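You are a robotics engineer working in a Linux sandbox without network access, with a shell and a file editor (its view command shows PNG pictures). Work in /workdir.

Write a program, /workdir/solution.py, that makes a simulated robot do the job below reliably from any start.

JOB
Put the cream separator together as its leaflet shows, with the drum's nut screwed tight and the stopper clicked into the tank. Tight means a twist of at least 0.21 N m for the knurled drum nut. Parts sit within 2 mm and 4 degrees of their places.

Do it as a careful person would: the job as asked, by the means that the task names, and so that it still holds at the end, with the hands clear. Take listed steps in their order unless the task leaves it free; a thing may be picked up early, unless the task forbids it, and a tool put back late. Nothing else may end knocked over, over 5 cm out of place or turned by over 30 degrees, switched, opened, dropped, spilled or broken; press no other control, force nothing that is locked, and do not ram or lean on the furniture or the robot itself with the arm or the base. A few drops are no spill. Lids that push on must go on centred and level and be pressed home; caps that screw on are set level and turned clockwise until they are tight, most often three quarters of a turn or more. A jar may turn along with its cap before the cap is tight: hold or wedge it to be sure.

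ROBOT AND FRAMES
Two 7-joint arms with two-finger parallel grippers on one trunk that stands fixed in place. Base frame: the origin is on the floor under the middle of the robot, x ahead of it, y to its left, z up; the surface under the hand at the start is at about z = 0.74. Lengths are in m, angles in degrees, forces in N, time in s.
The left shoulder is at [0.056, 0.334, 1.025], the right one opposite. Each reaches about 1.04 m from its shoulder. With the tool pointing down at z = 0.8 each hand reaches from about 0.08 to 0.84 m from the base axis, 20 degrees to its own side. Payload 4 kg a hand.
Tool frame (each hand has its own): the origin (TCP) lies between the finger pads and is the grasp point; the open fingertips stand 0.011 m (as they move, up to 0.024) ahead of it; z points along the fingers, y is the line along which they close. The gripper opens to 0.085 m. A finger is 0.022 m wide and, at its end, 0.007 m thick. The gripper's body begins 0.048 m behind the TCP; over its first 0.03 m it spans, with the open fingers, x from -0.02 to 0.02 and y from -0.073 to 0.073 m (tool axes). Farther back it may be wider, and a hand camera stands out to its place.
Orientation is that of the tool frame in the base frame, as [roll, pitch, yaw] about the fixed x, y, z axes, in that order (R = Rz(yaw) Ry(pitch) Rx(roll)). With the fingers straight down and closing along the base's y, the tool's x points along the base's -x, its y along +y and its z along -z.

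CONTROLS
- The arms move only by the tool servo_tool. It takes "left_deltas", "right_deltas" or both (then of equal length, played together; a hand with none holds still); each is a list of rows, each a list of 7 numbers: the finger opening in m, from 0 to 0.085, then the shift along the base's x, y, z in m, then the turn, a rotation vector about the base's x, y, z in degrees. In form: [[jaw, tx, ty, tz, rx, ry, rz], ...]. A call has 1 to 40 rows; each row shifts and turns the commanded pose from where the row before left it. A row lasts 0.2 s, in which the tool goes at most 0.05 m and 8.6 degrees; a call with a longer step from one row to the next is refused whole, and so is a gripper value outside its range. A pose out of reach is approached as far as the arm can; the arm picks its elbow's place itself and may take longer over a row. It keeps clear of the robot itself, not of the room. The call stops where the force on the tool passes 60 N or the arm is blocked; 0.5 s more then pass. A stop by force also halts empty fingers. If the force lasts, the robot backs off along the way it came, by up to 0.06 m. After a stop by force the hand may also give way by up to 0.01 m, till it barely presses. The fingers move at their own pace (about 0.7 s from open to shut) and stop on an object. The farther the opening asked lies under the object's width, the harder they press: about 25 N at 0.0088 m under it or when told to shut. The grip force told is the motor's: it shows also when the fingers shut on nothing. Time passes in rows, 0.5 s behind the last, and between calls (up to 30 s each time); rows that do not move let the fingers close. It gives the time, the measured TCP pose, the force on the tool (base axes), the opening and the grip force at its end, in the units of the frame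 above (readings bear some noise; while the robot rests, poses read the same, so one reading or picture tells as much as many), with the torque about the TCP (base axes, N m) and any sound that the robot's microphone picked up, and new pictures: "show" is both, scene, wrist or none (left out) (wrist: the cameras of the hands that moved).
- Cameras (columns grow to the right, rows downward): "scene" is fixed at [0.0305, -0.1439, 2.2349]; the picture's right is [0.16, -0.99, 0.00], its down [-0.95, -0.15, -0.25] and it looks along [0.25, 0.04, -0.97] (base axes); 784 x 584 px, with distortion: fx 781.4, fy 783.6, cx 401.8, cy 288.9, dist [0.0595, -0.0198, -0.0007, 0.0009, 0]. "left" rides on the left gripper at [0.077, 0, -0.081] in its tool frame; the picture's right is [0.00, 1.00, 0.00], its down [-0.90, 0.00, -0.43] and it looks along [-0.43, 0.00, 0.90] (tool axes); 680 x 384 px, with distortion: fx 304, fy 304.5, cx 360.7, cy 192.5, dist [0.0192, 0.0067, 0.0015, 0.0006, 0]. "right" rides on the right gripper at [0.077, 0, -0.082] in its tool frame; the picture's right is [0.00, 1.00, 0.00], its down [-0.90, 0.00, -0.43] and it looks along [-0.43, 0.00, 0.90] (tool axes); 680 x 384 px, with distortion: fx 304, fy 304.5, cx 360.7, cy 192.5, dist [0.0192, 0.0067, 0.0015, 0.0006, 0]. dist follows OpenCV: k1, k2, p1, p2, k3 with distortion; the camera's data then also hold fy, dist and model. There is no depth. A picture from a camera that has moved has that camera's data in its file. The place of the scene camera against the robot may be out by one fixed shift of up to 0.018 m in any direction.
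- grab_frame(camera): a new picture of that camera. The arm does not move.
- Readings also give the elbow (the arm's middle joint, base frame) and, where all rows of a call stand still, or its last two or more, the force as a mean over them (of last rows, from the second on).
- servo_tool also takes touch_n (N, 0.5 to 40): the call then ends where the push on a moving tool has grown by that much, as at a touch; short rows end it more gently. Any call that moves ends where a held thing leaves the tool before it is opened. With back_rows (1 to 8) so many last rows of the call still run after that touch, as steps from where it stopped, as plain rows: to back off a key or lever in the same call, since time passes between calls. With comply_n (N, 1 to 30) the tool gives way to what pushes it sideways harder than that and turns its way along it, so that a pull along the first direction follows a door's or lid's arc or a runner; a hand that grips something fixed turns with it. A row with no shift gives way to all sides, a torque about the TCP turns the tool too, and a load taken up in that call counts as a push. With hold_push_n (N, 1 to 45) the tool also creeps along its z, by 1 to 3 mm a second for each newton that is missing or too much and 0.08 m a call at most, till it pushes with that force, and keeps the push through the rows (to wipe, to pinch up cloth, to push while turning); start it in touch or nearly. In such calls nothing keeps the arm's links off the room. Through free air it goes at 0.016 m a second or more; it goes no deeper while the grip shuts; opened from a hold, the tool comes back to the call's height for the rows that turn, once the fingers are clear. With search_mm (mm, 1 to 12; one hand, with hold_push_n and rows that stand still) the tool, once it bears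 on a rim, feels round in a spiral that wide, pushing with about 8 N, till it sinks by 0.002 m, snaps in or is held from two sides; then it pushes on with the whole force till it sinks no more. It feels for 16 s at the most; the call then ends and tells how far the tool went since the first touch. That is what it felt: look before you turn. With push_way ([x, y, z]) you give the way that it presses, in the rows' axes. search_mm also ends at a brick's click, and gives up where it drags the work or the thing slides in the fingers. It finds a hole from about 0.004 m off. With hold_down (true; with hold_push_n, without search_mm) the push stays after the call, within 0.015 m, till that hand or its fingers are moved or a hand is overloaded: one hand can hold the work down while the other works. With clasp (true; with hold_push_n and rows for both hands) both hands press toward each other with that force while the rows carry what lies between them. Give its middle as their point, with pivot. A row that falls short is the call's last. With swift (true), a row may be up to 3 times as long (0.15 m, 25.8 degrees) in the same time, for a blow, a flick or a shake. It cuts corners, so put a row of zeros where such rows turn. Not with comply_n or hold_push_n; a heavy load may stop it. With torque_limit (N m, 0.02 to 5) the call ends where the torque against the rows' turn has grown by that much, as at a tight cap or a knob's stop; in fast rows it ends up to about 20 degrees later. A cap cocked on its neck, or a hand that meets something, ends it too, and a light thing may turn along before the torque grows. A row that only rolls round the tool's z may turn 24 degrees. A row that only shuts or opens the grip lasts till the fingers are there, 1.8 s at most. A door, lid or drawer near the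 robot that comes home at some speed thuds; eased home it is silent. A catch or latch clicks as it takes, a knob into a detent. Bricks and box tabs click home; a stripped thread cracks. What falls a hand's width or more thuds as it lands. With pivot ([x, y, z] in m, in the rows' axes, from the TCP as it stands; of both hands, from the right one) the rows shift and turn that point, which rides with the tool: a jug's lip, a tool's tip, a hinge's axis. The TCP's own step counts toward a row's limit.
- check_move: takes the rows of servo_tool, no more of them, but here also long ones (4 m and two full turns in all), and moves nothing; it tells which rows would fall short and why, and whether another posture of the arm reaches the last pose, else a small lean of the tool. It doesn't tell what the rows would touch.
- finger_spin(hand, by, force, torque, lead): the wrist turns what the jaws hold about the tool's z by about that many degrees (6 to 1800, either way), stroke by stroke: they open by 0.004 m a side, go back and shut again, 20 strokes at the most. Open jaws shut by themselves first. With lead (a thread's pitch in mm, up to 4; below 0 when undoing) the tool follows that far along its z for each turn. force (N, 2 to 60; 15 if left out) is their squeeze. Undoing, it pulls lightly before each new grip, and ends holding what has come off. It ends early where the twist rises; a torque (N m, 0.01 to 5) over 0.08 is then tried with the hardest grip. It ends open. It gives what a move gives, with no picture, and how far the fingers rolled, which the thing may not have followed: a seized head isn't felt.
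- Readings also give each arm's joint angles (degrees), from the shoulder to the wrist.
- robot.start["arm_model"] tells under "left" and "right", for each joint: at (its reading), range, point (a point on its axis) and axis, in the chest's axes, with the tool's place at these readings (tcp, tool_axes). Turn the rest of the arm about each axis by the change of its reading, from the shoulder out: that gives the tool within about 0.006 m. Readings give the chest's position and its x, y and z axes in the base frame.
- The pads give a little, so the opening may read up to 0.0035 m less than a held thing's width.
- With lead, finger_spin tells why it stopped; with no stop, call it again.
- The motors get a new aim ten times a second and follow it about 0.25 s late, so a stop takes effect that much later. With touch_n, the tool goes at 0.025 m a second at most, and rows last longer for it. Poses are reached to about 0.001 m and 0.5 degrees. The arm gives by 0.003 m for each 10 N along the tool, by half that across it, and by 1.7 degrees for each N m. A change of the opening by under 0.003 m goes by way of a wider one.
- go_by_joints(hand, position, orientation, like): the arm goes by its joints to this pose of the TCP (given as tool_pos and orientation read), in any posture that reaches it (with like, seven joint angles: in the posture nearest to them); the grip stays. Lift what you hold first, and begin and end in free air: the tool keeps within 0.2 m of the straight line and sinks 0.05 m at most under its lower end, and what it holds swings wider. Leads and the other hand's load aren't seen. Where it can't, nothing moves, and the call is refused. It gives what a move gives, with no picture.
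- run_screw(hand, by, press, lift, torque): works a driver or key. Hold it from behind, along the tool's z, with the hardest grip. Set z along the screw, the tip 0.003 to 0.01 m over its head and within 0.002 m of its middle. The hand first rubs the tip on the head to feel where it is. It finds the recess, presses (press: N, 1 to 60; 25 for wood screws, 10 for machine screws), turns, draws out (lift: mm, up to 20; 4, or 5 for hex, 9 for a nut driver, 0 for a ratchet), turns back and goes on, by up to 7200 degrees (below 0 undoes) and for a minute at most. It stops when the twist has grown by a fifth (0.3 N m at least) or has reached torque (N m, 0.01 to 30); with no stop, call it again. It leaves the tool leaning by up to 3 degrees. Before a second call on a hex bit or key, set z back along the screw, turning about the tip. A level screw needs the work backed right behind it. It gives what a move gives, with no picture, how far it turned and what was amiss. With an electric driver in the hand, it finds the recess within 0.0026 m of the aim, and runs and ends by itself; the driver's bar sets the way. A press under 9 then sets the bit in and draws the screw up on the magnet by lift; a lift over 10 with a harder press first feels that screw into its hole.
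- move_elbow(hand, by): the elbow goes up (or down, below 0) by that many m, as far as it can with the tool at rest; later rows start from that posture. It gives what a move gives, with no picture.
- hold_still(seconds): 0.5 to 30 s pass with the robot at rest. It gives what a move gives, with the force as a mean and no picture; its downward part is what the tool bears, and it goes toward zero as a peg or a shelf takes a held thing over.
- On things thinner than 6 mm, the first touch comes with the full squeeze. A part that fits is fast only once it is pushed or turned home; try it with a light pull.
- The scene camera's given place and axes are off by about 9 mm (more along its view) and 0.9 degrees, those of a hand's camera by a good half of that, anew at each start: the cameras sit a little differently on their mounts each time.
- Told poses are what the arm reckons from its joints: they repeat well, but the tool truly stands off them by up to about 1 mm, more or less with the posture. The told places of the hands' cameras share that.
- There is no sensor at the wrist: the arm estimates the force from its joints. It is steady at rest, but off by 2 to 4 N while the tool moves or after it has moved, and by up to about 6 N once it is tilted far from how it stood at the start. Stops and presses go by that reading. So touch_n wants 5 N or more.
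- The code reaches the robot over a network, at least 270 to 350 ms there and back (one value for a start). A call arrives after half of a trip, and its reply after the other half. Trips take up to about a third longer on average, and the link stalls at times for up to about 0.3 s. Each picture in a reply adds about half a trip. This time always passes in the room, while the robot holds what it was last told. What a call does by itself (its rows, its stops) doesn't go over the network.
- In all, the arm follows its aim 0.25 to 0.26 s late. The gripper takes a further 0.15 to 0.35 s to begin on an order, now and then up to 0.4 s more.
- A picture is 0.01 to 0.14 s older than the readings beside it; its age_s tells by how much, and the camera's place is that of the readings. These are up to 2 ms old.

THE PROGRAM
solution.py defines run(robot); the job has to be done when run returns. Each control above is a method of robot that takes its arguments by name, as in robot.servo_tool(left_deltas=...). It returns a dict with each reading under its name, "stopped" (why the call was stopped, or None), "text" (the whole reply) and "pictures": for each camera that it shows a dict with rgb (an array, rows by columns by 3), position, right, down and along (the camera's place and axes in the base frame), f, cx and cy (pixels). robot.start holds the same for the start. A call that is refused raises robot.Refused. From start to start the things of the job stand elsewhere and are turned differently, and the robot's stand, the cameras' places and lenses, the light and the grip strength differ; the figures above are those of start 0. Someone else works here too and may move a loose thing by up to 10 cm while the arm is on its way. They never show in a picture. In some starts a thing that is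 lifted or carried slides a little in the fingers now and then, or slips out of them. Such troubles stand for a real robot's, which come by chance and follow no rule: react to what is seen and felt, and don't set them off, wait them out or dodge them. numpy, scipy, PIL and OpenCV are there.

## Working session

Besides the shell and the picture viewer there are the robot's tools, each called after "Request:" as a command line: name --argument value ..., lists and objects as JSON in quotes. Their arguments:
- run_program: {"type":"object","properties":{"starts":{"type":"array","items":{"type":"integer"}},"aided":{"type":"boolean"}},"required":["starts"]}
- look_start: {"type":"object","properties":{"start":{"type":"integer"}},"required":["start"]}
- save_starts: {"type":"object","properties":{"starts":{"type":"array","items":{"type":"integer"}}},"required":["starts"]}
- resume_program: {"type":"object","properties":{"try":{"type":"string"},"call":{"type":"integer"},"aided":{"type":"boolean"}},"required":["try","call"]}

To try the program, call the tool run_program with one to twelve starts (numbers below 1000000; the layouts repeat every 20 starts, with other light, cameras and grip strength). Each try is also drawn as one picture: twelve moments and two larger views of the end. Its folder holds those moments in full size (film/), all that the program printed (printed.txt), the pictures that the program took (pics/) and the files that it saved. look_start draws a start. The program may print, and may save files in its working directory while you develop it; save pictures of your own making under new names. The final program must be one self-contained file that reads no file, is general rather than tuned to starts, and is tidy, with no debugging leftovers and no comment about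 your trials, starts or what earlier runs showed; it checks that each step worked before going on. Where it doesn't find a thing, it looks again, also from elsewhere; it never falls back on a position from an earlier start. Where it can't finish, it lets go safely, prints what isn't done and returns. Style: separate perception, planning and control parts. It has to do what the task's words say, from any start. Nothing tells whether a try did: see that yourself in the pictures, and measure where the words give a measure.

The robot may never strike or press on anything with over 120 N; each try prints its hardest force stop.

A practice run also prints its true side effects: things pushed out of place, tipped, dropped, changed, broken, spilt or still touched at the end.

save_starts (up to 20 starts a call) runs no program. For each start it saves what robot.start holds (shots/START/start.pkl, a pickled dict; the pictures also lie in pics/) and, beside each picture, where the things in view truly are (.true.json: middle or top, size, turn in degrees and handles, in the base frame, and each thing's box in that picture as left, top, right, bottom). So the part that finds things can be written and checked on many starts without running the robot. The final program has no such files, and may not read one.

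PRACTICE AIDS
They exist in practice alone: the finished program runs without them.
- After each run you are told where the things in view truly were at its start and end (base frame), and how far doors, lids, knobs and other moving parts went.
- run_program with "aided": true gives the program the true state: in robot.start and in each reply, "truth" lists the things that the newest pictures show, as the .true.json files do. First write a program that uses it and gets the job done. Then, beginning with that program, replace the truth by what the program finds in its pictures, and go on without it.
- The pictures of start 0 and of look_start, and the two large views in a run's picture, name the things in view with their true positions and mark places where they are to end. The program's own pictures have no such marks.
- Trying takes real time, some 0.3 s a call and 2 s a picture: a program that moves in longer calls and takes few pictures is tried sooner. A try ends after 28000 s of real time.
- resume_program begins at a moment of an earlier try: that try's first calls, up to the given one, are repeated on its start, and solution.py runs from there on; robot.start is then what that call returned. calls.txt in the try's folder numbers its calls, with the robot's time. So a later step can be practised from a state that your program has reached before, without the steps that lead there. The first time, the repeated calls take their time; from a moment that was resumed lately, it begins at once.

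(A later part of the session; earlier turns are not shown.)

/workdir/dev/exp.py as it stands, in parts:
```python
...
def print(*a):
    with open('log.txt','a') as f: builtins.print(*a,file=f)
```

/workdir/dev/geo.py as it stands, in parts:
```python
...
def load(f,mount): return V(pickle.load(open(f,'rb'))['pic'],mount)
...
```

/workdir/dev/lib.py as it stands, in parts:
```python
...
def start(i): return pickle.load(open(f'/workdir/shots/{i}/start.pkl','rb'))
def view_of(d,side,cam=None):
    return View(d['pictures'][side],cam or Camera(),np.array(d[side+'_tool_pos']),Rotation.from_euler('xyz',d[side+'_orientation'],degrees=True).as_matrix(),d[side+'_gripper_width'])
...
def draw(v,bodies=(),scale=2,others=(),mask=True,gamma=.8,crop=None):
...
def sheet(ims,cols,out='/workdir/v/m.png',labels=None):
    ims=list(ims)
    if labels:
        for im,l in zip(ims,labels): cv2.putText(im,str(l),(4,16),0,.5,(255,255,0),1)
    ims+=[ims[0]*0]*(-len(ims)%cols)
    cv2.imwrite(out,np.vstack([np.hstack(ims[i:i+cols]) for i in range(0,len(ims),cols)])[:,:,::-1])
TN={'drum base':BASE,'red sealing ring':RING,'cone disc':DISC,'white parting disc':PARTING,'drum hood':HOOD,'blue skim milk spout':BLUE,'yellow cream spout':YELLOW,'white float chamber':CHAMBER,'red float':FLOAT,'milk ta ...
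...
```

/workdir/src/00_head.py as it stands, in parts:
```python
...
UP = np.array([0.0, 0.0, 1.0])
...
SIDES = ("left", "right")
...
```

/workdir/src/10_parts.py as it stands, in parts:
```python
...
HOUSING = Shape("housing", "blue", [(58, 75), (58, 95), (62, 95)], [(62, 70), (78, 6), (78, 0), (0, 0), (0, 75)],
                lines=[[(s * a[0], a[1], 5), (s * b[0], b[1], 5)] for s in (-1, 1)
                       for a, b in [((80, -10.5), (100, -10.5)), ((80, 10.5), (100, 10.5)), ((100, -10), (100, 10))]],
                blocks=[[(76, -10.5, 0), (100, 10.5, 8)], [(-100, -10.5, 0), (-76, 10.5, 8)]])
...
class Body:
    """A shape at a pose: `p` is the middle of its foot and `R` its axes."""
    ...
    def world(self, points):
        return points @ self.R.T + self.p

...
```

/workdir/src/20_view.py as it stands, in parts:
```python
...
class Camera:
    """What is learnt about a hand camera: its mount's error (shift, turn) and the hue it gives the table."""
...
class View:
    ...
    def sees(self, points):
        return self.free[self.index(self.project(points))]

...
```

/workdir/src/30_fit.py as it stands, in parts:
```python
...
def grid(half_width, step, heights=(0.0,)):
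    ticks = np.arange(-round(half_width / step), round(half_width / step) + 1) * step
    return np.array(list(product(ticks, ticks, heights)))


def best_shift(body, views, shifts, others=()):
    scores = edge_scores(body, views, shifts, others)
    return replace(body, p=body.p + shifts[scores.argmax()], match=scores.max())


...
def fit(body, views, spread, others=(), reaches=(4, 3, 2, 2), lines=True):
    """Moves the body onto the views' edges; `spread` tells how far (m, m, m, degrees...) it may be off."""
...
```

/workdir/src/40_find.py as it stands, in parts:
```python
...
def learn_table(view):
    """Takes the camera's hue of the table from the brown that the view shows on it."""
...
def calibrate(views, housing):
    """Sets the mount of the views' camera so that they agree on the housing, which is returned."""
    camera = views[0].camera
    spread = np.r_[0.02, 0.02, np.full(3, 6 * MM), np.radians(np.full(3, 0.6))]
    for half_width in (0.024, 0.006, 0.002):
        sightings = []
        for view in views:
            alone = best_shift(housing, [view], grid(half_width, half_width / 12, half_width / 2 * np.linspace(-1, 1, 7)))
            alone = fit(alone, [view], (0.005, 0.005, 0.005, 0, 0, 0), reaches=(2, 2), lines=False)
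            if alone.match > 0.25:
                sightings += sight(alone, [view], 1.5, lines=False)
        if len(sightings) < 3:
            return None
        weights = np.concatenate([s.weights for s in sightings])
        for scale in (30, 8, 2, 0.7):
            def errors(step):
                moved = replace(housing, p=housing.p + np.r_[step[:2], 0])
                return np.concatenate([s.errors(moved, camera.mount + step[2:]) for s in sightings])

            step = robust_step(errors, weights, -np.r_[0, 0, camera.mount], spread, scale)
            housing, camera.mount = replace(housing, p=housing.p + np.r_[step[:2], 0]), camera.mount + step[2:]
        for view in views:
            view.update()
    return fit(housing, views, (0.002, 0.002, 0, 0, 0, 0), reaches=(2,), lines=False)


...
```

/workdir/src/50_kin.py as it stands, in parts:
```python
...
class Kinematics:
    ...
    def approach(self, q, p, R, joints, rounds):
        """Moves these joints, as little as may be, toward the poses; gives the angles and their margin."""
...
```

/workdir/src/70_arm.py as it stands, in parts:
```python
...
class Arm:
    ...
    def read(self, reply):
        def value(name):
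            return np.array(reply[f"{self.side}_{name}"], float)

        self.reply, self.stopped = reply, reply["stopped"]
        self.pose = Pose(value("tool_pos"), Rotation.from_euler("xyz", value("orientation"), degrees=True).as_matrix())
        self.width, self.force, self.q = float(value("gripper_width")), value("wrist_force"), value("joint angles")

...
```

Request:
run_program --starts '[40,44,46,47,48,49,50,51,52,53,54,55]' --aided true

```text
start 40: the program ran to its end; ended at 63 s after 18 calls; force stops 0; side effects: none; picture: runs/014_start40/film.png
truly, at the start (base frame, m): drum base middle [0.546, 0.146, 0.793], turned 11.0 degrees; red sealing ring middle [0.504, 0.342, 0.761], turned -90.0 degrees; cone disc middle [0.314, 0.337, 0.771], turned -90.0 degrees; cone disc middle [0.314, 0.242, 0.771], turned -90.0 degrees; cone disc middle [0.314, 0.147, 0.771], turned -90.0 degrees; cone disc middle [0.404, 0.337, 0.771], turned -90.0 degrees; cone disc middle [0.404, 0.242, 0.771], turned -90.0 degrees; white parting disc middle [0.404, 0.147, 0.781], turned -90.0 degrees; drum hood middle [0.504, 0.242, 0.777], turned -90.0 degrees; blue skim milk spout middle [0.317, -0.256, 0.761], turned -88.0 degrees; yellow cream spout middle [0.484, -0.242, 0.762], turned -88.0 degrees; white float chamber middle [0.431, -0.442, 0.761], turned 99.0 degrees; red float middle [0.289, -0.055, 0.754], turned 82.0 degrees; milk tank middle [0.715, -0.404, 0.79], turned -92.0 degrees; knurled drum nut middle [0.595, 0.028, 0.746], turned 179.0 degrees; tank stopper middle [0.712, -0.15, 0.798], turned -111.0 degrees
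truly, at the end (base frame, m): drum base middle [0.546, 0.146, 0.793], turned 11.0 degrees; red sealing ring middle [0.504, 0.342, 0.761], turned -90.0 degrees; cone disc middle [0.314, 0.337, 0.771], turned -90.0 degrees; cone disc middle [0.314, 0.242, 0.771], turned -90.0 degrees; cone disc middle [0.314, 0.147, 0.771], turned -90.0 degrees; cone disc middle [0.404, 0.337, 0.771], turned -90.0 degrees; cone disc middle [0.404, 0.242, 0.771], turned -90.0 degrees; white parting disc middle [0.404, 0.147, 0.781], turned -90.0 degrees; drum hood middle [0.504, 0.242, 0.777], turned -90.0 degrees; blue skim milk spout middle [0.317, -0.256, 0.761], turned -88.0 degrees; yellow cream spout middle [0.484, -0.242, 0.762], turned -88.0 degrees; white float chamber middle [0.431, -0.442, 0.761], turned 99.0 degrees; red float middle [0.289, -0.055, 0.754], turned 82.0 degrees; milk tank middle [0.715, -0.404, 0.79], turned -92.0 degrees; knurled drum nut middle [0.595, 0.028, 0.746], turned 179.0 degrees; tank stopper middle [0.712, -0.15, 0.798], turned -111.0 degrees

start 44: the program ran to its end; ended at 63 s after 18 calls; force stops 0; side effects: none; picture: runs/014_start44/film.png
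truly, at the start (base frame, m): drum base middle [0.483, 0.11, 0.793], turned -71.0 degrees; red sealing ring middle [0.501, 0.353, 0.761], turned -91.0 degrees; cone disc middle [0.311, 0.353, 0.771], turned -91.0 degrees; cone disc middle [0.308, 0.258, 0.771], turned -91.0 degrees; cone disc middle [0.306, 0.163, 0.771], turned -91.0 degrees; cone disc middle [0.401, 0.35, 0.771], turned -91.0 degrees; cone disc middle [0.398, 0.255, 0.771], turned -91.0 degrees; white parting disc middle [0.396, 0.16, 0.781], turned -91.0 degrees; drum hood middle [0.499, 0.231, 0.777], turned -92.0 degrees; blue skim milk spout middle [0.399, -0.218, 0.761], turned -2.0 degrees; yellow cream spout middle [0.754, -0.136, 0.762], turned -5.0 degrees; white float chamber middle [0.326, -0.449, 0.761], turned -91.0 degrees; red float middle [0.356, -0.08, 0.754], turned -114.0 degrees; milk tank middle [0.519, -0.445, 0.79], turned 80.0 degrees; knurled drum nut middle [0.31, 0.012, 0.746], turned -47.0 degrees; tank stopper middle [0.555, -0.172, 0.798], turned -98.0 degrees
truly, at the end (base frame, m): drum base middle [0.483, 0.11, 0.793], turned -71.0 degrees; red sealing ring middle [0.501, 0.353, 0.761], turned -91.0 degrees; cone disc middle [0.311, 0.353, 0.771], turned -91.0 degrees; cone disc middle [0.308, 0.258, 0.771], turned -91.0 degrees; cone disc middle [0.306, 0.163, 0.771], turned -91.0 degrees; cone disc middle [0.401, 0.35, 0.771], turned -91.0 degrees; cone disc middle [0.398, 0.255, 0.771], turned -91.0 degrees; white parting disc middle [0.396, 0.16, 0.781], turned -91.0 degrees; drum hood middle [0.499, 0.231, 0.777], turned -92.0 degrees; blue skim milk spout middle [0.399, -0.218, 0.761], turned -2.0 degrees; yellow cream spout middle [0.754, -0.136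, 0.762], turned -5.0 degrees; white float chamber middle [0.326, -0.449, 0.761], turned -91.0 degrees; red float middle [0.356, -0.08, 0.754], turned -114.0 degrees; milk tank middle [0.519, -0.445, 0.79], turned 80.0 degrees; knurled drum nut middle [0.31, 0.012, 0.746], turned -47.0 degrees; tank stopper middle [0.555, -0.172, 0.798], turned -98.0 degrees

start 46: the program ran to its end; ended at 61 s after 18 calls; force stops 0; side effects: none; picture: runs/014_start46/film.png
truly, at the start (base frame, m): drum base middle [0.569, 0.177, 0.793], turned 97.0 degrees; red sealing ring middle [0.543, 0.41, 0.761], turned -80.0 degrees; cone disc middle [0.356, 0.373, 0.771], turned -80.0 degrees; cone disc middle [0.372, 0.28, 0.771], turned -80.0 degrees; cone disc middle [0.388, 0.186, 0.771], turned -80.0 degrees; cone disc middle [0.445, 0.388, 0.771], turned -80.0 degrees; cone disc middle [0.461, 0.295, 0.771], turned -80.0 degrees; white parting disc middle [0.477, 0.201, 0.781], turned -80.0 degrees; drum hood middle [0.559, 0.311, 0.777], turned -80.0 degrees; blue skim milk spout middle [0.386, -0.124, 0.761], turned -73.0 degrees; yellow cream spout middle [0.731, -0.112, 0.762], turned 11.0 degrees; white float chamber middle [0.388, -0.404, 0.761], turned 26.0 degrees; red float middle [0.455, 0.079, 0.754], turned 77.0 degrees; milk tank middle [0.736, -0.401, 0.79], turned -172.0 degrees; knurled drum nut middle [0.388, 0.052, 0.746], turned -102.0 degrees; tank stopper middle [0.761, -0.251, 0.798], turned -124.0 degrees
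truly, at the end (base frame, m): drum base middle [0.569, 0.177, 0.793], turned 97.0 degrees; red sealing ring middle [0.543, 0.41, 0.761], turned -80.0 degrees; cone disc middle [0.356, 0.373, 0.771], turned -80.0 degrees; cone disc middle [0.372, 0.28, 0.771], turned -80.0 degrees; cone disc middle [0.388, 0.186, 0.771], turned -80.0 degrees; cone disc middle [0.445, 0.388, 0.771], turned -80.0 degrees; cone disc middle [0.461, 0.295, 0.771], turned -80.0 degrees; white parting disc middle [0.477, 0.201, 0.781], turned -80.0 degrees; drum hood middle [0.559, 0.311, 0.777], turned -80.0 degrees; blue skim milk spout middle [0.386, -0.124, 0.761], turned -73.0 degrees; yellow cream spout middle [0.731, -0.112, 0.762], turned 11.0 degrees; white float chamber middle [0.388, -0.404, 0.761], turned 26.0 degrees; red float middle [0.455, 0.079, 0.754], turned 77.0 degrees; milk tank middle [0.736, -0.401, 0.79], turned -172.0 degrees; knurled drum nut middle [0.388, 0.052, 0.746], turned -102.0 degrees; tank stopper middle [0.761, -0.251, 0.798], turned -124.0 degrees

start 47: the program ran to its end; ended at 63 s after 18 calls; force stops 0; side effects: none; picture: runs/014_start47/film.png
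truly, at the start (base frame, m): drum base middle [0.63, 0.095, 0.793], turned 6.0 degrees; red sealing ring middle [0.595, 0.34, 0.761], turned -90.0 degrees; cone disc middle [0.405, 0.335, 0.771], turned -90.0 degrees; cone disc middle [0.405, 0.24, 0.771], turned -90.0 degrees; cone disc middle [0.405, 0.145, 0.771], turned -90.0 degrees; cone disc middle [0.495, 0.335, 0.771], turned -90.0 degrees; cone disc middle [0.495, 0.24, 0.771], turned -90.0 degrees; white parting disc middle [0.495, 0.145, 0.781], turned -90.0 degrees; drum hood middle [0.624, 0.226, 0.777], turned -138.0 degrees; blue skim milk spout middle [0.442, -0.2, 0.761], turned -81.0 degrees; yellow cream spout middle [0.762, -0.23, 0.762], turned -2.0 degrees; white float chamber middle [0.478, -0.441, 0.761], turned 93.0 degrees; red float middle [0.406, -0.003, 0.754], turned -104.0 degrees; milk tank middle [0.697, -0.414, 0.79], turned -88.0 degrees; knurled drum nut middle [0.717, -0.088, 0.746], turned 113.0 degrees; tank stopper middle [0.579, -0.263, 0.798], turned -98.0 degrees
truly, at the end (base frame, m): drum base middle [0.63, 0.095, 0.793], turned 6.0 degrees; red sealing ring middle [0.595, 0.34, 0.761], turned -90.0 degrees; cone disc middle [0.405, 0.335, 0.771], turned -90.0 degrees; cone disc middle [0.405, 0.24, 0.771], turned -90.0 degrees; cone disc middle [0.405, 0.145, 0.771], turned -90.0 degrees; cone disc middle [0.495, 0.335, 0.771], turned -90.0 degrees; cone disc middle [0.495, 0.24, 0.771], turned -90.0 degrees; white parting disc middle [0.495, 0.145, 0.781], turned -90.0 degrees; drum hood middle [0.624, 0.226, 0.777], turned -138.0 degrees; blue skim milk spout middle [0.442, -0.2, 0.761], turned -81.0 degrees; yellow cream spout middle [0.762, -0.23, 0.762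], turned -2.0 degrees; white float chamber middle [0.478, -0.441, 0.761], turned 93.0 degrees; red float middle [0.406, -0.003, 0.754], turned -104.0 degrees; milk tank middle [0.697, -0.414, 0.79], turned -88.0 degrees; knurled drum nut middle [0.717, -0.088, 0.746], turned 113.0 degrees; tank stopper middle [0.579, -0.263, 0.798], turned -98.0 degrees

start 48: the program ran to its end; ended at 63 s after 18 calls; force stops 0; side effects: none; picture: runs/014_start48/film.png
truly, at the start (base frame, m): drum base middle [0.526, 0.064, 0.789], turned -2.0 degrees; red sealing ring middle [0.666, 0.342, 0.761], turned -93.0 degrees; cone disc middle [0.476, 0.347, 0.771], turned -93.0 degrees; cone disc middle [0.471, 0.252, 0.771], turned -93.0 degrees; cone disc middle [0.466, 0.157, 0.771], turned -93.0 degrees; cone disc middle [0.566, 0.342, 0.771], turned -93.0 degrees; cone disc middle [0.561, 0.247, 0.771], turned -93.0 degrees; white parting disc middle [0.556, 0.152, 0.781], turned -93.0 degrees; drum hood middle [0.677, 0.159, 0.777], turned 158.0 degrees; blue skim milk spout middle [0.468, -0.26, 0.761], turned -95.0 degrees; yellow cream spout middle [0.824, -0.205, 0.762], turned -110.0 degrees; white float chamber middle [0.477, -0.458, 0.761], turned 105.0 degrees; red float middle [0.59, -0.176, 0.754], turned -112.0 degrees; milk tank middle [0.744, -0.425, 0.79], turned -90.0 degrees; knurled drum nut middle [0.432, -0.04, 0.746], turned -11.0 degrees; tank stopper middle [0.605, -0.326, 0.798], turned -107.0 degrees
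truly, at the end (base frame, m): drum base middle [0.526, 0.064, 0.789], turned -2.0 degrees; red sealing ring middle [0.666, 0.342, 0.761], turned -93.0 degrees; cone disc middle [0.476, 0.347, 0.771], turned -93.0 degrees; cone disc middle [0.471, 0.252, 0.771], turned -93.0 degrees; cone disc middle [0.466, 0.157, 0.771], turned -93.0 degrees; cone disc middle [0.566, 0.342, 0.771], turned -93.0 degrees; cone disc middle [0.561, 0.247, 0.771], turned -93.0 degrees; white parting disc middle [0.556, 0.152, 0.781], turned -93.0 degrees; drum hood middle [0.677, 0.159, 0.777], turned 158.0 degrees; blue skim milk spout middle [0.468, -0.26, 0.761], turned -95.0 degrees; yellow cream spout middle [0.824, -0.205, 0.762], turned -110.0 degrees; white float chamber middle [0.477, -0.458, 0.761], turned 105.0 degrees; red float middle [0.59, -0.176, 0.754], turned -112.0 degrees; milk tank middle [0.744, -0.425, 0.79], turned -90.0 degrees; knurled drum nut middle [0.432, -0.04, 0.746], turned -11.0 degrees; tank stopper middle [0.605, -0.326, 0.798], turned -107.0 degrees

start 49: the program ran to its end; ended at 60 s after 18 calls; force stops 0; side effects: none; picture: runs/014_start49/film.png
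truly, at the start (base frame, m): drum base middle [0.649, 0.166, 0.793], turned -133.0 degrees; red sealing ring middle [0.628, 0.409, 0.761], turned -90.0 degrees; cone disc middle [0.438, 0.403, 0.771], turned -90.0 degrees; cone disc middle [0.438, 0.308, 0.771], turned -90.0 degrees; cone disc middle [0.439, 0.213, 0.771], turned -90.0 degrees; cone disc middle [0.528, 0.403, 0.771], turned -90.0 degrees; cone disc middle [0.528, 0.308, 0.771], turned -90.0 degrees; white parting disc middle [0.529, 0.213, 0.781], turned -90.0 degrees; drum hood middle [0.628, 0.309, 0.777], turned -90.0 degrees; blue skim milk spout middle [0.472, -0.138, 0.761], turned -70.0 degrees; yellow cream spout middle [0.847, -0.123, 0.762], turned 53.0 degrees; white float chamber middle [0.456, -0.362, 0.761], turned 114.0 degrees; red float middle [0.449, 0.029, 0.754], turned -31.0 degrees; milk tank middle [0.777, -0.364, 0.79], turned 79.0 degrees; knurled drum nut middle [0.542, 0.109, 0.746], turned -121.0 degrees; tank stopper middle [0.606, -0.434, 0.798], turned -127.0 degrees
truly, at the end (base frame, m): drum base middle [0.649, 0.166, 0.793], turned -133.0 degrees; red sealing ring middle [0.628, 0.409, 0.761], turned -90.0 degrees; cone disc middle [0.438, 0.403, 0.771], turned -90.0 degrees; cone disc middle [0.438, 0.308, 0.771], turned -90.0 degrees; cone disc middle [0.439, 0.213, 0.771], turned -90.0 degrees; cone disc middle [0.528, 0.403, 0.771], turned -90.0 degrees; cone disc middle [0.528, 0.308, 0.771], turned -90.0 degrees; white parting disc middle [0.529, 0.213, 0.781], turned -90.0 degrees; drum hood middle [0.628, 0.309, 0.777], turned -90.0 degrees; blue skim milk spout middle [0.472, -0.138, 0.761], turned -70.0 degrees; yellow cream spout middle [0.847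, -0.123, 0.762], turned 53.0 degrees; white float chamber middle [0.456, -0.362, 0.761], turned 114.0 degrees; red float middle [0.449, 0.029, 0.754], turned -31.0 degrees; milk tank middle [0.777, -0.364, 0.79], turned 79.0 degrees; knurled drum nut middle [0.542, 0.109, 0.746], turned -121.0 degrees; tank stopper middle [0.606, -0.434, 0.798], turned -127.0 degrees

start 50: the program ran to its end; ended at 63 s after 18 calls; force stops 0; side effects: none; picture: runs/014_start50/film.png
truly, at the start (base frame, m): drum base middle [0.525, 0.148, 0.793], turned 143.0 degrees; red sealing ring middle [0.511, 0.361, 0.761], turned -96.0 degrees; cone disc middle [0.322, 0.378, 0.771], turned -96.0 degrees; cone disc middle [0.311, 0.283, 0.771], turned -96.0 degrees; cone disc middle [0.3, 0.189, 0.771], turned -96.0 degrees; cone disc middle [0.411, 0.368, 0.771], turned -96.0 degrees; cone disc middle [0.4, 0.273, 0.771], turned -96.0 degrees; white parting disc middle [0.39, 0.179, 0.781], turned -96.0 degrees; drum hood middle [0.5, 0.262, 0.777], turned -96.0 degrees; blue skim milk spout middle [0.334, -0.206, 0.761], turned -90.0 degrees; yellow cream spout middle [0.716, -0.069, 0.762], turned 19.0 degrees; white float chamber middle [0.329, -0.405, 0.761], turned 144.0 degrees; red float middle [0.565, -0.096, 0.754], turned -88.0 degrees; milk tank middle [0.616, -0.375, 0.79], turned -92.0 degrees; knurled drum nut middle [0.29, -0.012, 0.746], turned -97.0 degrees; tank stopper middle [0.358, -0.043, 0.798], turned -4.0 degrees
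truly, at the end (base frame, m): drum base middle [0.525, 0.148, 0.793], turned 143.0 degrees; red sealing ring middle [0.511, 0.361, 0.761], turned -96.0 degrees; cone disc middle [0.322, 0.378, 0.771], turned -96.0 degrees; cone disc middle [0.311, 0.283, 0.771], turned -96.0 degrees; cone disc middle [0.3, 0.189, 0.771], turned -96.0 degrees; cone disc middle [0.411, 0.368, 0.771], turned -96.0 degrees; cone disc middle [0.4, 0.273, 0.771], turned -96.0 degrees; white parting disc middle [0.39, 0.179, 0.781], turned -96.0 degrees; drum hood middle [0.5, 0.262, 0.777], turned -96.0 degrees; blue skim milk spout middle [0.334, -0.206, 0.761], turned -90.0 degrees; yellow cream spout middle [0.716, -0.069, 0.762], turned 19.0 degrees; white float chamber middle [0.329, -0.405, 0.761], turned 144.0 degrees; milk tank middle [0.616, -0.375, 0.79], turned -92.0 degrees; knurled drum nut middle [0.29, -0.012, 0.746], turned -97.0 degrees; tank stopper middle [0.358, -0.043, 0.798], turned -4.0 degrees; drying board middle [0.41, 0.272, 0.76], turned -96.0 degrees

start 51: the program ran to its end; ended at 62 s after 18 calls; force stops 0; side effects: none; picture: runs/014_start51/film.png
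truly, at the start (base frame, m): drum base middle [0.551, 0.17, 0.793], turned 79.0 degrees; red sealing ring middle [0.535, 0.38, 0.761], turned -90.0 degrees; cone disc middle [0.345, 0.375, 0.771], turned -90.0 degrees; cone disc middle [0.345, 0.28, 0.771], turned -90.0 degrees; cone disc middle [0.345, 0.185, 0.771], turned -90.0 degrees; cone disc middle [0.435, 0.375, 0.771], turned -90.0 degrees; cone disc middle [0.435, 0.28, 0.771], turned -90.0 degrees; white parting disc middle [0.435, 0.185, 0.781], turned -90.0 degrees; drum hood middle [0.398, 0.467, 0.773], turned -5.0 degrees; blue skim milk spout middle [0.381, -0.185, 0.761], turned -97.0 degrees; yellow cream spout middle [0.538, -0.179, 0.762], turned -93.0 degrees; white float chamber middle [0.413, -0.402, 0.761], turned 14.0 degrees; red float middle [0.362, -0.037, 0.754], turned -104.0 degrees; milk tank middle [0.717, -0.362, 0.79], turned -95.0 degrees; knurled drum nut middle [0.457, -0.045, 0.746], turned -77.0 degrees; tank stopper middle [0.693, -0.201, 0.798], turned 123.0 degrees
truly, at the end (base frame, m): drum base middle [0.551, 0.17, 0.793], turned 79.0 degrees; red sealing ring middle [0.535, 0.38, 0.761], turned -90.0 degrees; cone disc middle [0.345, 0.375, 0.771], turned -90.0 degrees; cone disc middle [0.345, 0.28, 0.771], turned -90.0 degrees; cone disc middle [0.345, 0.185, 0.771], turned -90.0 degrees; cone disc middle [0.435, 0.375, 0.771], turned -90.0 degrees; cone disc middle [0.435, 0.28, 0.771], turned -90.0 degrees; white parting disc middle [0.435, 0.185, 0.781], turned -90.0 degrees; drum hood middle [0.398, 0.467, 0.773], turned -5.0 degrees; blue skim milk spout middle [0.381, -0.185, 0.761], turned -97.0 degrees; yellow cream spout middle [0.538, -0.179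, 0.762], turned -93.0 degrees; white float chamber middle [0.413, -0.402, 0.761], turned 14.0 degrees; red float middle [0.362, -0.037, 0.754], turned -104.0 degrees; milk tank middle [0.717, -0.362, 0.79], turned -95.0 degrees; knurled drum nut middle [0.457, -0.045, 0.746], turned -77.0 degrees; drying board middle [0.445, 0.28, 0.76], turned -90.0 degrees

start 52: the program ran to its end; ended at 63 s after 18 calls; force stops 0; side effects: none; picture: runs/014_start52/film.png
truly, at the start (base frame, m): drum base middle [0.499, 0.137, 0.791], turned -139.0 degrees; red sealing ring middle [0.506, 0.401, 0.761], turned -96.0 degrees; cone disc middle [0.316, 0.415, 0.771], turned -96.0 degrees; cone disc middle [0.307, 0.321, 0.771], turned -96.0 degrees; cone disc middle [0.297, 0.226, 0.771], turned -96.0 degrees; cone disc middle [0.406, 0.406, 0.771], turned -96.0 degrees; cone disc middle [0.396, 0.312, 0.771], turned -96.0 degrees; white parting disc middle [0.387, 0.217, 0.781], turned -96.0 degrees; drum hood middle [0.533, 0.3, 0.777], turned 103.0 degrees; blue skim milk spout middle [0.309, -0.193, 0.761], turned -88.0 degrees; yellow cream spout middle [0.494, -0.184, 0.762], turned -79.0 degrees; white float chamber middle [0.38, -0.424, 0.761], turned -145.0 degrees; red float middle [0.286, 0.097, 0.754], turned 70.0 degrees; milk tank middle [0.689, -0.215, 0.79], turned 89.0 degrees; knurled drum nut middle [0.377, 0.065, 0.746], turned 99.0 degrees; tank stopper middle [0.634, -0.399, 0.798], turned 135.0 degrees
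truly, at the end (base frame, m): drum base middle [0.499, 0.137, 0.791], turned -139.0 degrees; red sealing ring middle [0.506, 0.401, 0.761], turned -96.0 degrees; cone disc middle [0.316, 0.415, 0.771], turned -96.0 degrees; cone disc middle [0.307, 0.321, 0.771], turned -96.0 degrees; cone disc middle [0.297, 0.226, 0.771], turned -96.0 degrees; cone disc middle [0.406, 0.406, 0.771], turned -96.0 degrees; cone disc middle [0.396, 0.312, 0.771], turned -96.0 degrees; white parting disc middle [0.387, 0.217, 0.781], turned -96.0 degrees; drum hood middle [0.533, 0.3, 0.777], turned 103.0 degrees; blue skim milk spout middle [0.309, -0.193, 0.761], turned -88.0 degrees; yellow cream spout middle [0.494, -0.184, 0.762], turned -79.0 degrees; white float chamber middle [0.38, -0.424, 0.761], turned -145.0 degrees; red float middle [0.286, 0.097, 0.754], turned 70.0 degrees; milk tank middle [0.689, -0.215, 0.79], turned 89.0 degrees; knurled drum nut middle [0.377, 0.065, 0.746], turned 99.0 degrees; tank stopper middle [0.634, -0.399, 0.798], turned 135.0 degrees

start 53: the program ran to its end; ended at 63 s after 18 calls; force stops 0; side effects: none; picture: runs/014_start53/film.png
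truly, at the start (base frame, m): drum base middle [0.623, 0.246, 0.793], turned 63.0 degrees; red sealing ring middle [0.604, 0.372, 0.761], turned -91.0 degrees; cone disc middle [0.414, 0.371, 0.771], turned -91.0 degrees; cone disc middle [0.412, 0.276, 0.771], turned -91.0 degrees; cone disc middle [0.409, 0.181, 0.771], turned -91.0 degrees; cone disc middle [0.504, 0.369, 0.771], turned -91.0 degrees; cone disc middle [0.502, 0.274, 0.771], turned -91.0 degrees; white parting disc middle [0.499, 0.179, 0.781], turned -91.0 degrees; drum hood middle [0.42, 0.474, 0.768], turned -97.0 degrees; blue skim milk spout middle [0.476, -0.193, 0.761], turned 98.0 degrees; yellow cream spout middle [0.803, -0.116, 0.762], turned -119.0 degrees; white float chamber middle [0.47, -0.415, 0.761], turned -52.0 degrees; red float middle [0.356, 0.012, 0.754], turned -3.0 degrees; milk tank middle [0.682, -0.372, 0.79], turned -87.0 degrees; knurled drum nut middle [0.417, 0.08, 0.746], turned 106.0 degrees; tank stopper middle [0.426, -0.034, 0.798], turned -43.0 degrees
truly, at the end (base frame, m): drum base middle [0.623, 0.246, 0.793], turned 63.0 degrees; red sealing ring middle [0.604, 0.372, 0.761], turned -91.0 degrees; cone disc middle [0.414, 0.371, 0.771], turned -91.0 degrees; cone disc middle [0.412, 0.276, 0.771], turned -91.0 degrees; cone disc middle [0.409, 0.181, 0.771], turned -91.0 degrees; cone disc middle [0.504, 0.369, 0.771], turned -91.0 degrees; cone disc middle [0.502, 0.274, 0.771], turned -91.0 degrees; white parting disc middle [0.499, 0.179, 0.781], turned -91.0 degrees; drum hood middle [0.42, 0.474, 0.768], turned -97.0 degrees; blue skim milk spout middle [0.476, -0.193, 0.761], turned 98.0 degrees; yellow cream spout middle [0.803, -0.116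, 0.762], turned -119.0 degrees; white float chamber middle [0.47, -0.415, 0.761], turned -52.0 degrees; red float middle [0.356, 0.012, 0.754], turned -3.0 degrees; milk tank middle [0.682, -0.372, 0.79], turned -87.0 degrees; knurled drum nut middle [0.417, 0.08, 0.746], turned 106.0 degrees; tank stopper middle [0.426, -0.034, 0.798], turned -43.0 degrees

start 54: the program ran to its end; ended at 62 s after 18 calls; force stops 0; side effects: none; picture: runs/014_start54/film.png
truly, at the start (base frame, m): drum base middle [0.539, 0.15, 0.793], turned 65.0 degrees; red sealing ring middle [0.504, 0.38, 0.761], turned -90.0 degrees; cone disc middle [0.314, 0.375, 0.771], turned -90.0 degrees; cone disc middle [0.314, 0.28, 0.771], turned -90.0 degrees; cone disc middle [0.314, 0.185, 0.771], turned -90.0 degrees; cone disc middle [0.404, 0.375, 0.771], turned -90.0 degrees; cone disc middle [0.404, 0.28, 0.771], turned -90.0 degrees; white parting disc middle [0.404, 0.185, 0.781], turned -90.0 degrees; drum hood middle [0.399, 0.477, 0.768], turned 83.0 degrees; blue skim milk spout middle [0.313, -0.175, 0.761], turned 87.0 degrees; yellow cream spout middle [0.508, -0.207, 0.762], turned -72.0 degrees; white float chamber middle [0.306, -0.411, 0.761], turned 85.0 degrees; red float middle [0.329, -0.007, 0.754], turned -148.0 degrees; milk tank middle [0.723, -0.182, 0.79], turned 103.0 degrees; knurled drum nut middle [0.358, 0.079, 0.746], turned 155.0 degrees; tank stopper middle [0.449, -0.407, 0.798], turned -14.0 degrees
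truly, at the end (base frame, m): drum base middle [0.539, 0.15, 0.793], turned 65.0 degrees; red sealing ring middle [0.504, 0.38, 0.761], turned -90.0 degrees; cone disc middle [0.314, 0.375, 0.771], turned -90.0 degrees; cone disc middle [0.314, 0.28, 0.771], turned -90.0 degrees; cone disc middle [0.314, 0.185, 0.771], turned -90.0 degrees; cone disc middle [0.404, 0.375, 0.771], turned -90.0 degrees; cone disc middle [0.404, 0.28, 0.771], turned -90.0 degrees; white parting disc middle [0.404, 0.185, 0.781], turned -90.0 degrees; drum hood middle [0.399, 0.477, 0.768], turned 83.0 degrees; blue skim milk spout middle [0.313, -0.175, 0.761], turned 87.0 degrees; yellow cream spout middle [0.508, -0.207, 0.762], turned -72.0 degrees; white float chamber middle [0.306, -0.411, 0.761], turned 85.0 degrees; red float middle [0.329, -0.007, 0.754], turned -148.0 degrees; milk tank middle [0.723, -0.182, 0.79], turned 103.0 degrees; knurled drum nut middle [0.358, 0.079, 0.746], turned 155.0 degrees; tank stopper middle [0.449, -0.407, 0.798], turned -14.0 degrees

start 55: the program ran to its end; ended at 62 s after 18 calls; force stops 0; side effects: none; picture: runs/014_start55/film.png
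truly, at the start (base frame, m): drum base middle [0.605, 0.112, 0.789], turned -178.0 degrees; red sealing ring middle [0.554, 0.38, 0.761], turned -90.0 degrees; cone disc middle [0.364, 0.375, 0.771], turned -90.0 degrees; cone disc middle [0.364, 0.28, 0.771], turned -90.0 degrees; cone disc middle [0.364, 0.185, 0.771], turned -90.0 degrees; cone disc middle [0.454, 0.375, 0.771], turned -90.0 degrees; cone disc middle [0.454, 0.28, 0.771], turned -90.0 degrees; white parting disc middle [0.454, 0.185, 0.781], turned -90.0 degrees; drum hood middle [0.554, 0.28, 0.777], turned -90.0 degrees; blue skim milk spout middle [0.375, -0.11, 0.761], turned 67.0 degrees; yellow cream spout middle [0.722, -0.148, 0.762], turned 105.0 degrees; white float chamber middle [0.355, -0.35, 0.761], turned 56.0 degrees; red float middle [0.4, 0.081, 0.754], turned -114.0 degrees; milk tank middle [0.644, -0.375, 0.79], turned -90.0 degrees; knurled drum nut middle [0.584, -0.073, 0.746], turned -178.0 degrees; tank stopper middle [0.513, -0.316, 0.798], turned -56.0 degrees
truly, at the end (base frame, m): drum base middle [0.605, 0.112, 0.789], turned -178.0 degrees; red sealing ring middle [0.554, 0.38, 0.761], turned -90.0 degrees; cone disc middle [0.364, 0.375, 0.771], turned -90.0 degrees; cone disc middle [0.364, 0.28, 0.771], turned -90.0 degrees; cone disc middle [0.364, 0.185, 0.771], turned -90.0 degrees; cone disc middle [0.454, 0.375, 0.771], turned -90.0 degrees; cone disc middle [0.454, 0.28, 0.771], turned -90.0 degrees; white parting disc middle [0.454, 0.185, 0.781], turned -90.0 degrees; drum hood middle [0.554, 0.28, 0.777], turned -90.0 degrees; blue skim milk spout middle [0.375, -0.11, 0.761], turned 67.0 degrees; yellow cream spout middle [0.722, -0.148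, 0.762], turned 105.0 degrees; white float chamber middle [0.355, -0.35, 0.761], turned 56.0 degrees; red float middle [0.4, 0.081, 0.754], turned -114.0 degrees; milk tank middle [0.644, -0.375, 0.79], turned -90.0 degrees; knurled drum nut middle [0.584, -0.073, 0.746], turned -178.0 degrees; tank stopper middle [0.513, -0.316, 0.798], turned -56.0 degrees
```

```bash
cd /workdir; ls -l --time-style=full-iso runs/014_*/survey.pkl runs/014_*/solution.py | awk '{print substr($7,1,8),$9}' | tr '\n' ' '; df -h . | tail -1
```

```text
12:12:31 runs/014_start40/solution.py 12:14:45 runs/014_start40/survey.pkl 12:13:40 runs/014_start44/solution.py 12:15:45 runs/014_start44/survey.pkl 12:11:36 runs/014_start46/solution.py 12:13:48 runs/014_start46/survey.pkl 12:12:31 runs/014_start47/solution.py 12:14:47 runs/014_start47/survey.pkl 12:13:48 runs/014_start48/solution.py 12:15:50 runs/014_start48/survey.pkl 12:11:35 runs/014_start49/solution.py 12:13:33 runs/014_start49/survey.pkl 12:13:44 runs/014_start50/solution.py 12:15:45 runs/014_start50/survey.pkl 12:11:35 runs/014_start51/solution.py 12:13:45 runs/014_start51/survey.pkl 12:12:33 runs/014_start52/solution.py 12:14:45 runs/014_start52/survey.pkl 12:12:33 runs/014_start53/solution.py 12:14:52 runs/014_start53/survey.pkl 12:13:53 runs/014_start54/solution.py 12:15:52 runs/014_start54/survey.pkl 12:11:37 runs/014_start55/solution.py 12:13:37 runs/014_start55/survey.pkl /dev/vda        252G  2.2G   79G   3% /
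```

```bash
cd /workdir
cat >> dev/lib.py <<'EOF'
SURV=sorted(glob.glob('/workdir/runs/01[34]_*/survey.pkl'))
def load_survey(f):
    d=pickle.load(open(f,'rb'));cams={k:Camera() for k in SIDES};V={}
    for k in SIDES:
        v0=view_of(d['start'],k,cams[k]);learn_table(v0)
        V[k]=[v0]+[view_of(r,k,cams[k]) for s,p,R,r in d['shots'] if s==k and np.linalg.norm(r[k+'_tool_pos']-p)<.01]
    T={}
    for r in [d['start']]+[s[3] for s in d['shots']]:
        for t in r['truth']: T[(t['name'],tuple(np.round(np.array(t['centre'])/.02)))]=t
    return d,V,list(T.values())
EOF
cat > dev/t7.py <<'EOF'
exec(open('/workdir/dev/lib.py').read())
out={}
for f in SURV:
    d,V,T=load_survey(f);t0=time.time();o=[]
    for k in SIDES:
        H=Body(HOUSING,d['H']);vs=[v for v in V[k] if v.sees(H.world(HOUSING.skin)).mean()>0.6]
        h=calibrate(vs,H);m=vs[0].camera.mount
        o.append(f"{len(vs)} H{h.p[:2]*1000} {h.match:.2f} m{m[:3]*1000}{np.degrees(m[3:])}");out[f,k]=(m,h.p)
    print(f[-13:-11],*o,round(time.time()-t0,1))
pickle.dump(out,open('v/cal.pkl','wb'))
print([t for t in T if t['name'] not in TN])
EOF
python3 dev/t7.py
```

```text
Traceback (most recent call last):
  File "/workdir/dev/t7.py", line 8, in <module>
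    o.append(f"{len(vs)} H{h.p[:2]*1000} {h.match:.2f} m{m[:3]*1000}{np.degrees(m[3:])}");out[f,k]=(m,h.p)
                           ^^^
AttributeError: 'NoneType' object has no attribute 'p'
```

```bash
cd /workdir && cat > dev/t8.py <<'EOF'
exec(open('/workdir/dev/lib.py').read())
d,V,T=load_survey(SURV[4]);ims=[]
for k in SIDES:
    H=Body(HOUSING,d['H'])
    for v in V[k]:
        s=v.sees(H.world(HOUSING.skin)).mean()
        if s<.3: continue
        a=best_shift(H,[v],grid(.024,.002,.012*np.linspace(-1,1,7)));b=fit(a,[v],(.005,.005,.005,0,0,0),reaches=(2,2),lines=False)
        print(k,round(s,2),a.p*1000,round(a.match,2),b.p*1000,round(b.match,2))
        ims.append(draw(v,[b],2,crop=(b.p+UP*.07,230)))
sheet(ims[:12],4)
EOF
python3 dev/t8.py
```

```text
left 1.0 [479.5 -46.  740. ] 0.59 [479.9 -45.2 740.7] 0.65
left 0.88 [485.5 -50.  736. ] 0.58 [484.4 -49.3 737.8] 0.68
left 1.0 [483.5 -46.  740. ] 0.65 [483.6 -46.7 739.3] 0.74
left 1.0 [489.5 -42.  740. ] 0.66 [489.6 -42.1 739.3] 0.72
left 1.0 [487.5 -38.  732. ] 0.62 [486.8 -36.8 737.4] 0.65
left 1.0 [479.5 -38.  740. ] 0.6 [480.3 -38.7 738.1] 0.74
right 1.0 [485.5 -48.  728. ] 0.68 [486.2 -48.3 728.5] 0.75
right 1.0 [483.5 -50.  728. ] 0.69 [484.  -49.5 727.9] 0.76
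right 1.0 [485.5 -48.  728. ] 0.64 [484.6 -47.3 728.7] 0.74
right 1.0 [477.5 -38.  728. ] 0.63 [477.5 -38.1 729.7] 0.71
right 1.0 [487.5 -30.  728. ] 0.67 [486.6 -29.9 731.6] 0.7
right 1.0 [493.5 -38.  732. ] 0.67 [493.7 -37.8 732.1] 0.7
```

View /workdir/v/m.png

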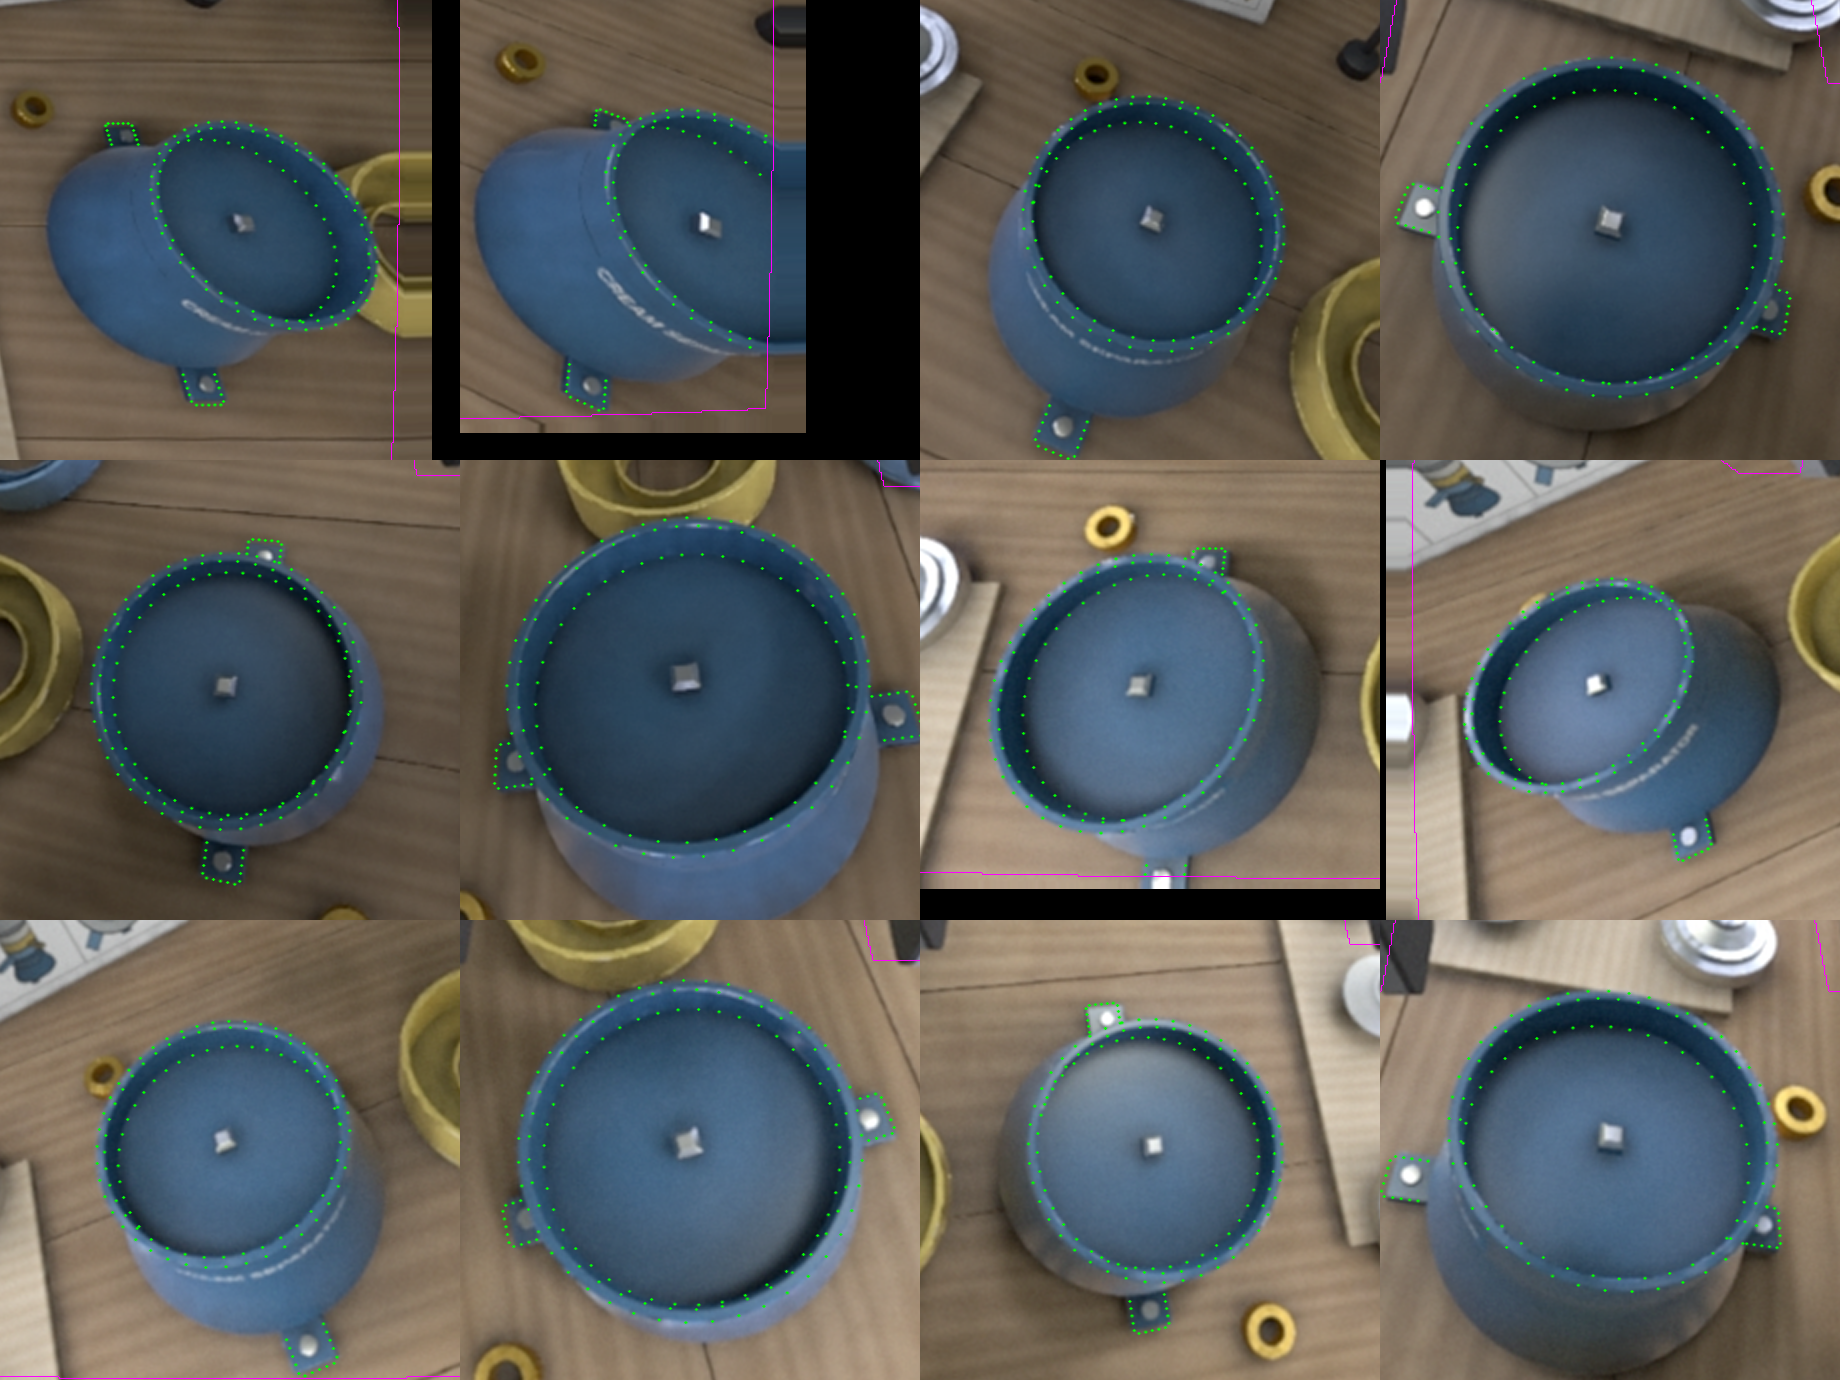

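```bash
cd /workdir && python3 - <<'EOF'
s=open('src/40_find.py').read()
s=s.replace("for half_width in (0.024, 0.006, 0.002):","for half_width in (0.03, 0.008, 0.002):").replace("grid(half_width, half_width / 12, half_width / 2 * np.linspace(-1, 1, 7))","grid(half_width, half_width / 14, half_width * np.linspace(-0.7, 0.7, 9))")
open('src/40_find.py','w').write(s)
s=open('dev/t7.py').read().replace("m=vs[0].camera.mount\n","m=vs[0].camera.mount\n        if h is None: o.append(f'FAIL {len(vs)}');continue\n");open('dev/t7.py','w').write(s)
EOF
python3 dev/t7.py
```

```text
21 5 H[634.1  10.3] 0.82 m[-3.2  2.7  2. ][0.1 0.1 0.5] FAIL 2 1.8
22 6 H[534.  -90.8] 0.79 m[2.1 5.  2.9][0.  0.2 0.2] 4 H[533.6 -89.1] 0.85 m[-2.1  3.9 11.5][-0.1  0.2  0. ] 2.6
23 6 H[633.5   9. ] 0.81 m[ 2.6 -0.2 -6.1][ 0.1  0.3 -0.3] 5 H[634.1  10.4] 0.86 m[ 4.   6.2 -9.5][-0.4 -0.1  0.3] 3.1
25 6 H[583.7   9.9] 0.81 m[-2.8 -2.8  4. ][-0.6  0.6  0.1] 3 H[583.9   9.6] 0.86 m[-4.3 -3.6  4.2][-0.1 -0.2 -0.3] 1.7
40 6 H[484.5 -41.2] 0.77 m[-0.8  3.5 -0.5][-0.4  0.3 -0.1] 6 H[484.2 -40.3] 0.78 m[ 0.8  6.2 -9.6][ 0.1  0.5 -0.3] 2.3
44 6 H[484.1 -39.3] 0.82 m[-1.1  0.2 -5.2][-0.3  0.3  0.1] 6 H[484.6 -39.3] 0.79 m[-0.7 -1.3  4.8][-0.5  0.1  0. ] 3.3
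46 6 H[534.3  10.2] 0.80 m[ 7.1 -3.1 -7.3][-0.4  0.3  0. ] 6 H[533.8  10.6] 0.82 m[-2.4 -0.1 12.7][-0.2 -0.3 -0.3] 3.3
47 6 H[583.6 -39.6] 0.78 m[  3.9   2.5 -10.7][ 0.5 -0.1  0.3] 6 H[583.2 -39.2] 0.78 m[ 6.3  1.6 -5.5][-0.3  0.1  0.1] 3.4
48 6 H[634.  -39.4] 0.77 m[-4.8 -4.5  8. ][-0.5  0.4  0.4] 6 H[634.1 -39.6] 0.82 m[-6.7 -2.4 11.7][ 0.  -0.3  0.1] 3.5
49 6 H[633.8   9.9] 0.82 m[-0.4 -0.  -1.4][-0.   0.2 -0.1] 5 H[633.6   9.6] 0.76 m[ 6.7  3.  -1.8][-0.2  0.1  0.8] 3.1
50 6 H[483.2   9.9] 0.78 m[-6.2  5.4  7.5][0.  0.8 0.3] 6 H[483.7  10.3] 0.85 m[-5.   5.6  9. ][ 0.7 -0.  -0.2] 3.5
51 6 H[534.1   9.9] 0.78 m[ 3.5  3.4 -6.7][ 0.1 -0.3  0.2] 6 H[534.   10.6] 0.79 m[-3.8  1.7  4.4][-0.1 -0.4  0.6] 2.6
52 6 H[483.6  10.8] 0.83 m[ 4.8 -2.5 -8.6][-0.1  0.4 -0.1] 6 H[483.6  10.2] 0.76 m[ 4.5  0.  -4.7][ 0.1  0.3 -0.1] 3.3
53 6 H[584.8   9.8] 0.78 m[-0.2  0.3 -3.4][-0.   0.1  0.2] 6 H[584.    9.1] 0.80 m[ 0.3 -0.4 -3.8][ 0.3 -0.5 -0.1] 3.3
54 6 H[484.   10.1] 0.76 m[ 5.9 -6.5 -2.4][ 0.1  0.1 -0.1] 6 H[483.9   9.2] 0.71 m[  2.7   4.4 -11.4][-0.3 -0.3 -0.3] 3.3
55 6 H[534.1  10.3] 0.84 m[ 4.1 -0.5  1.3][ 0.1 -0.3  0.2] 6 H[533.4  10.4] 0.83 m[6.4 0.1 1.3][ 0.1 -0.2 -0.5] 2.8
[]
```

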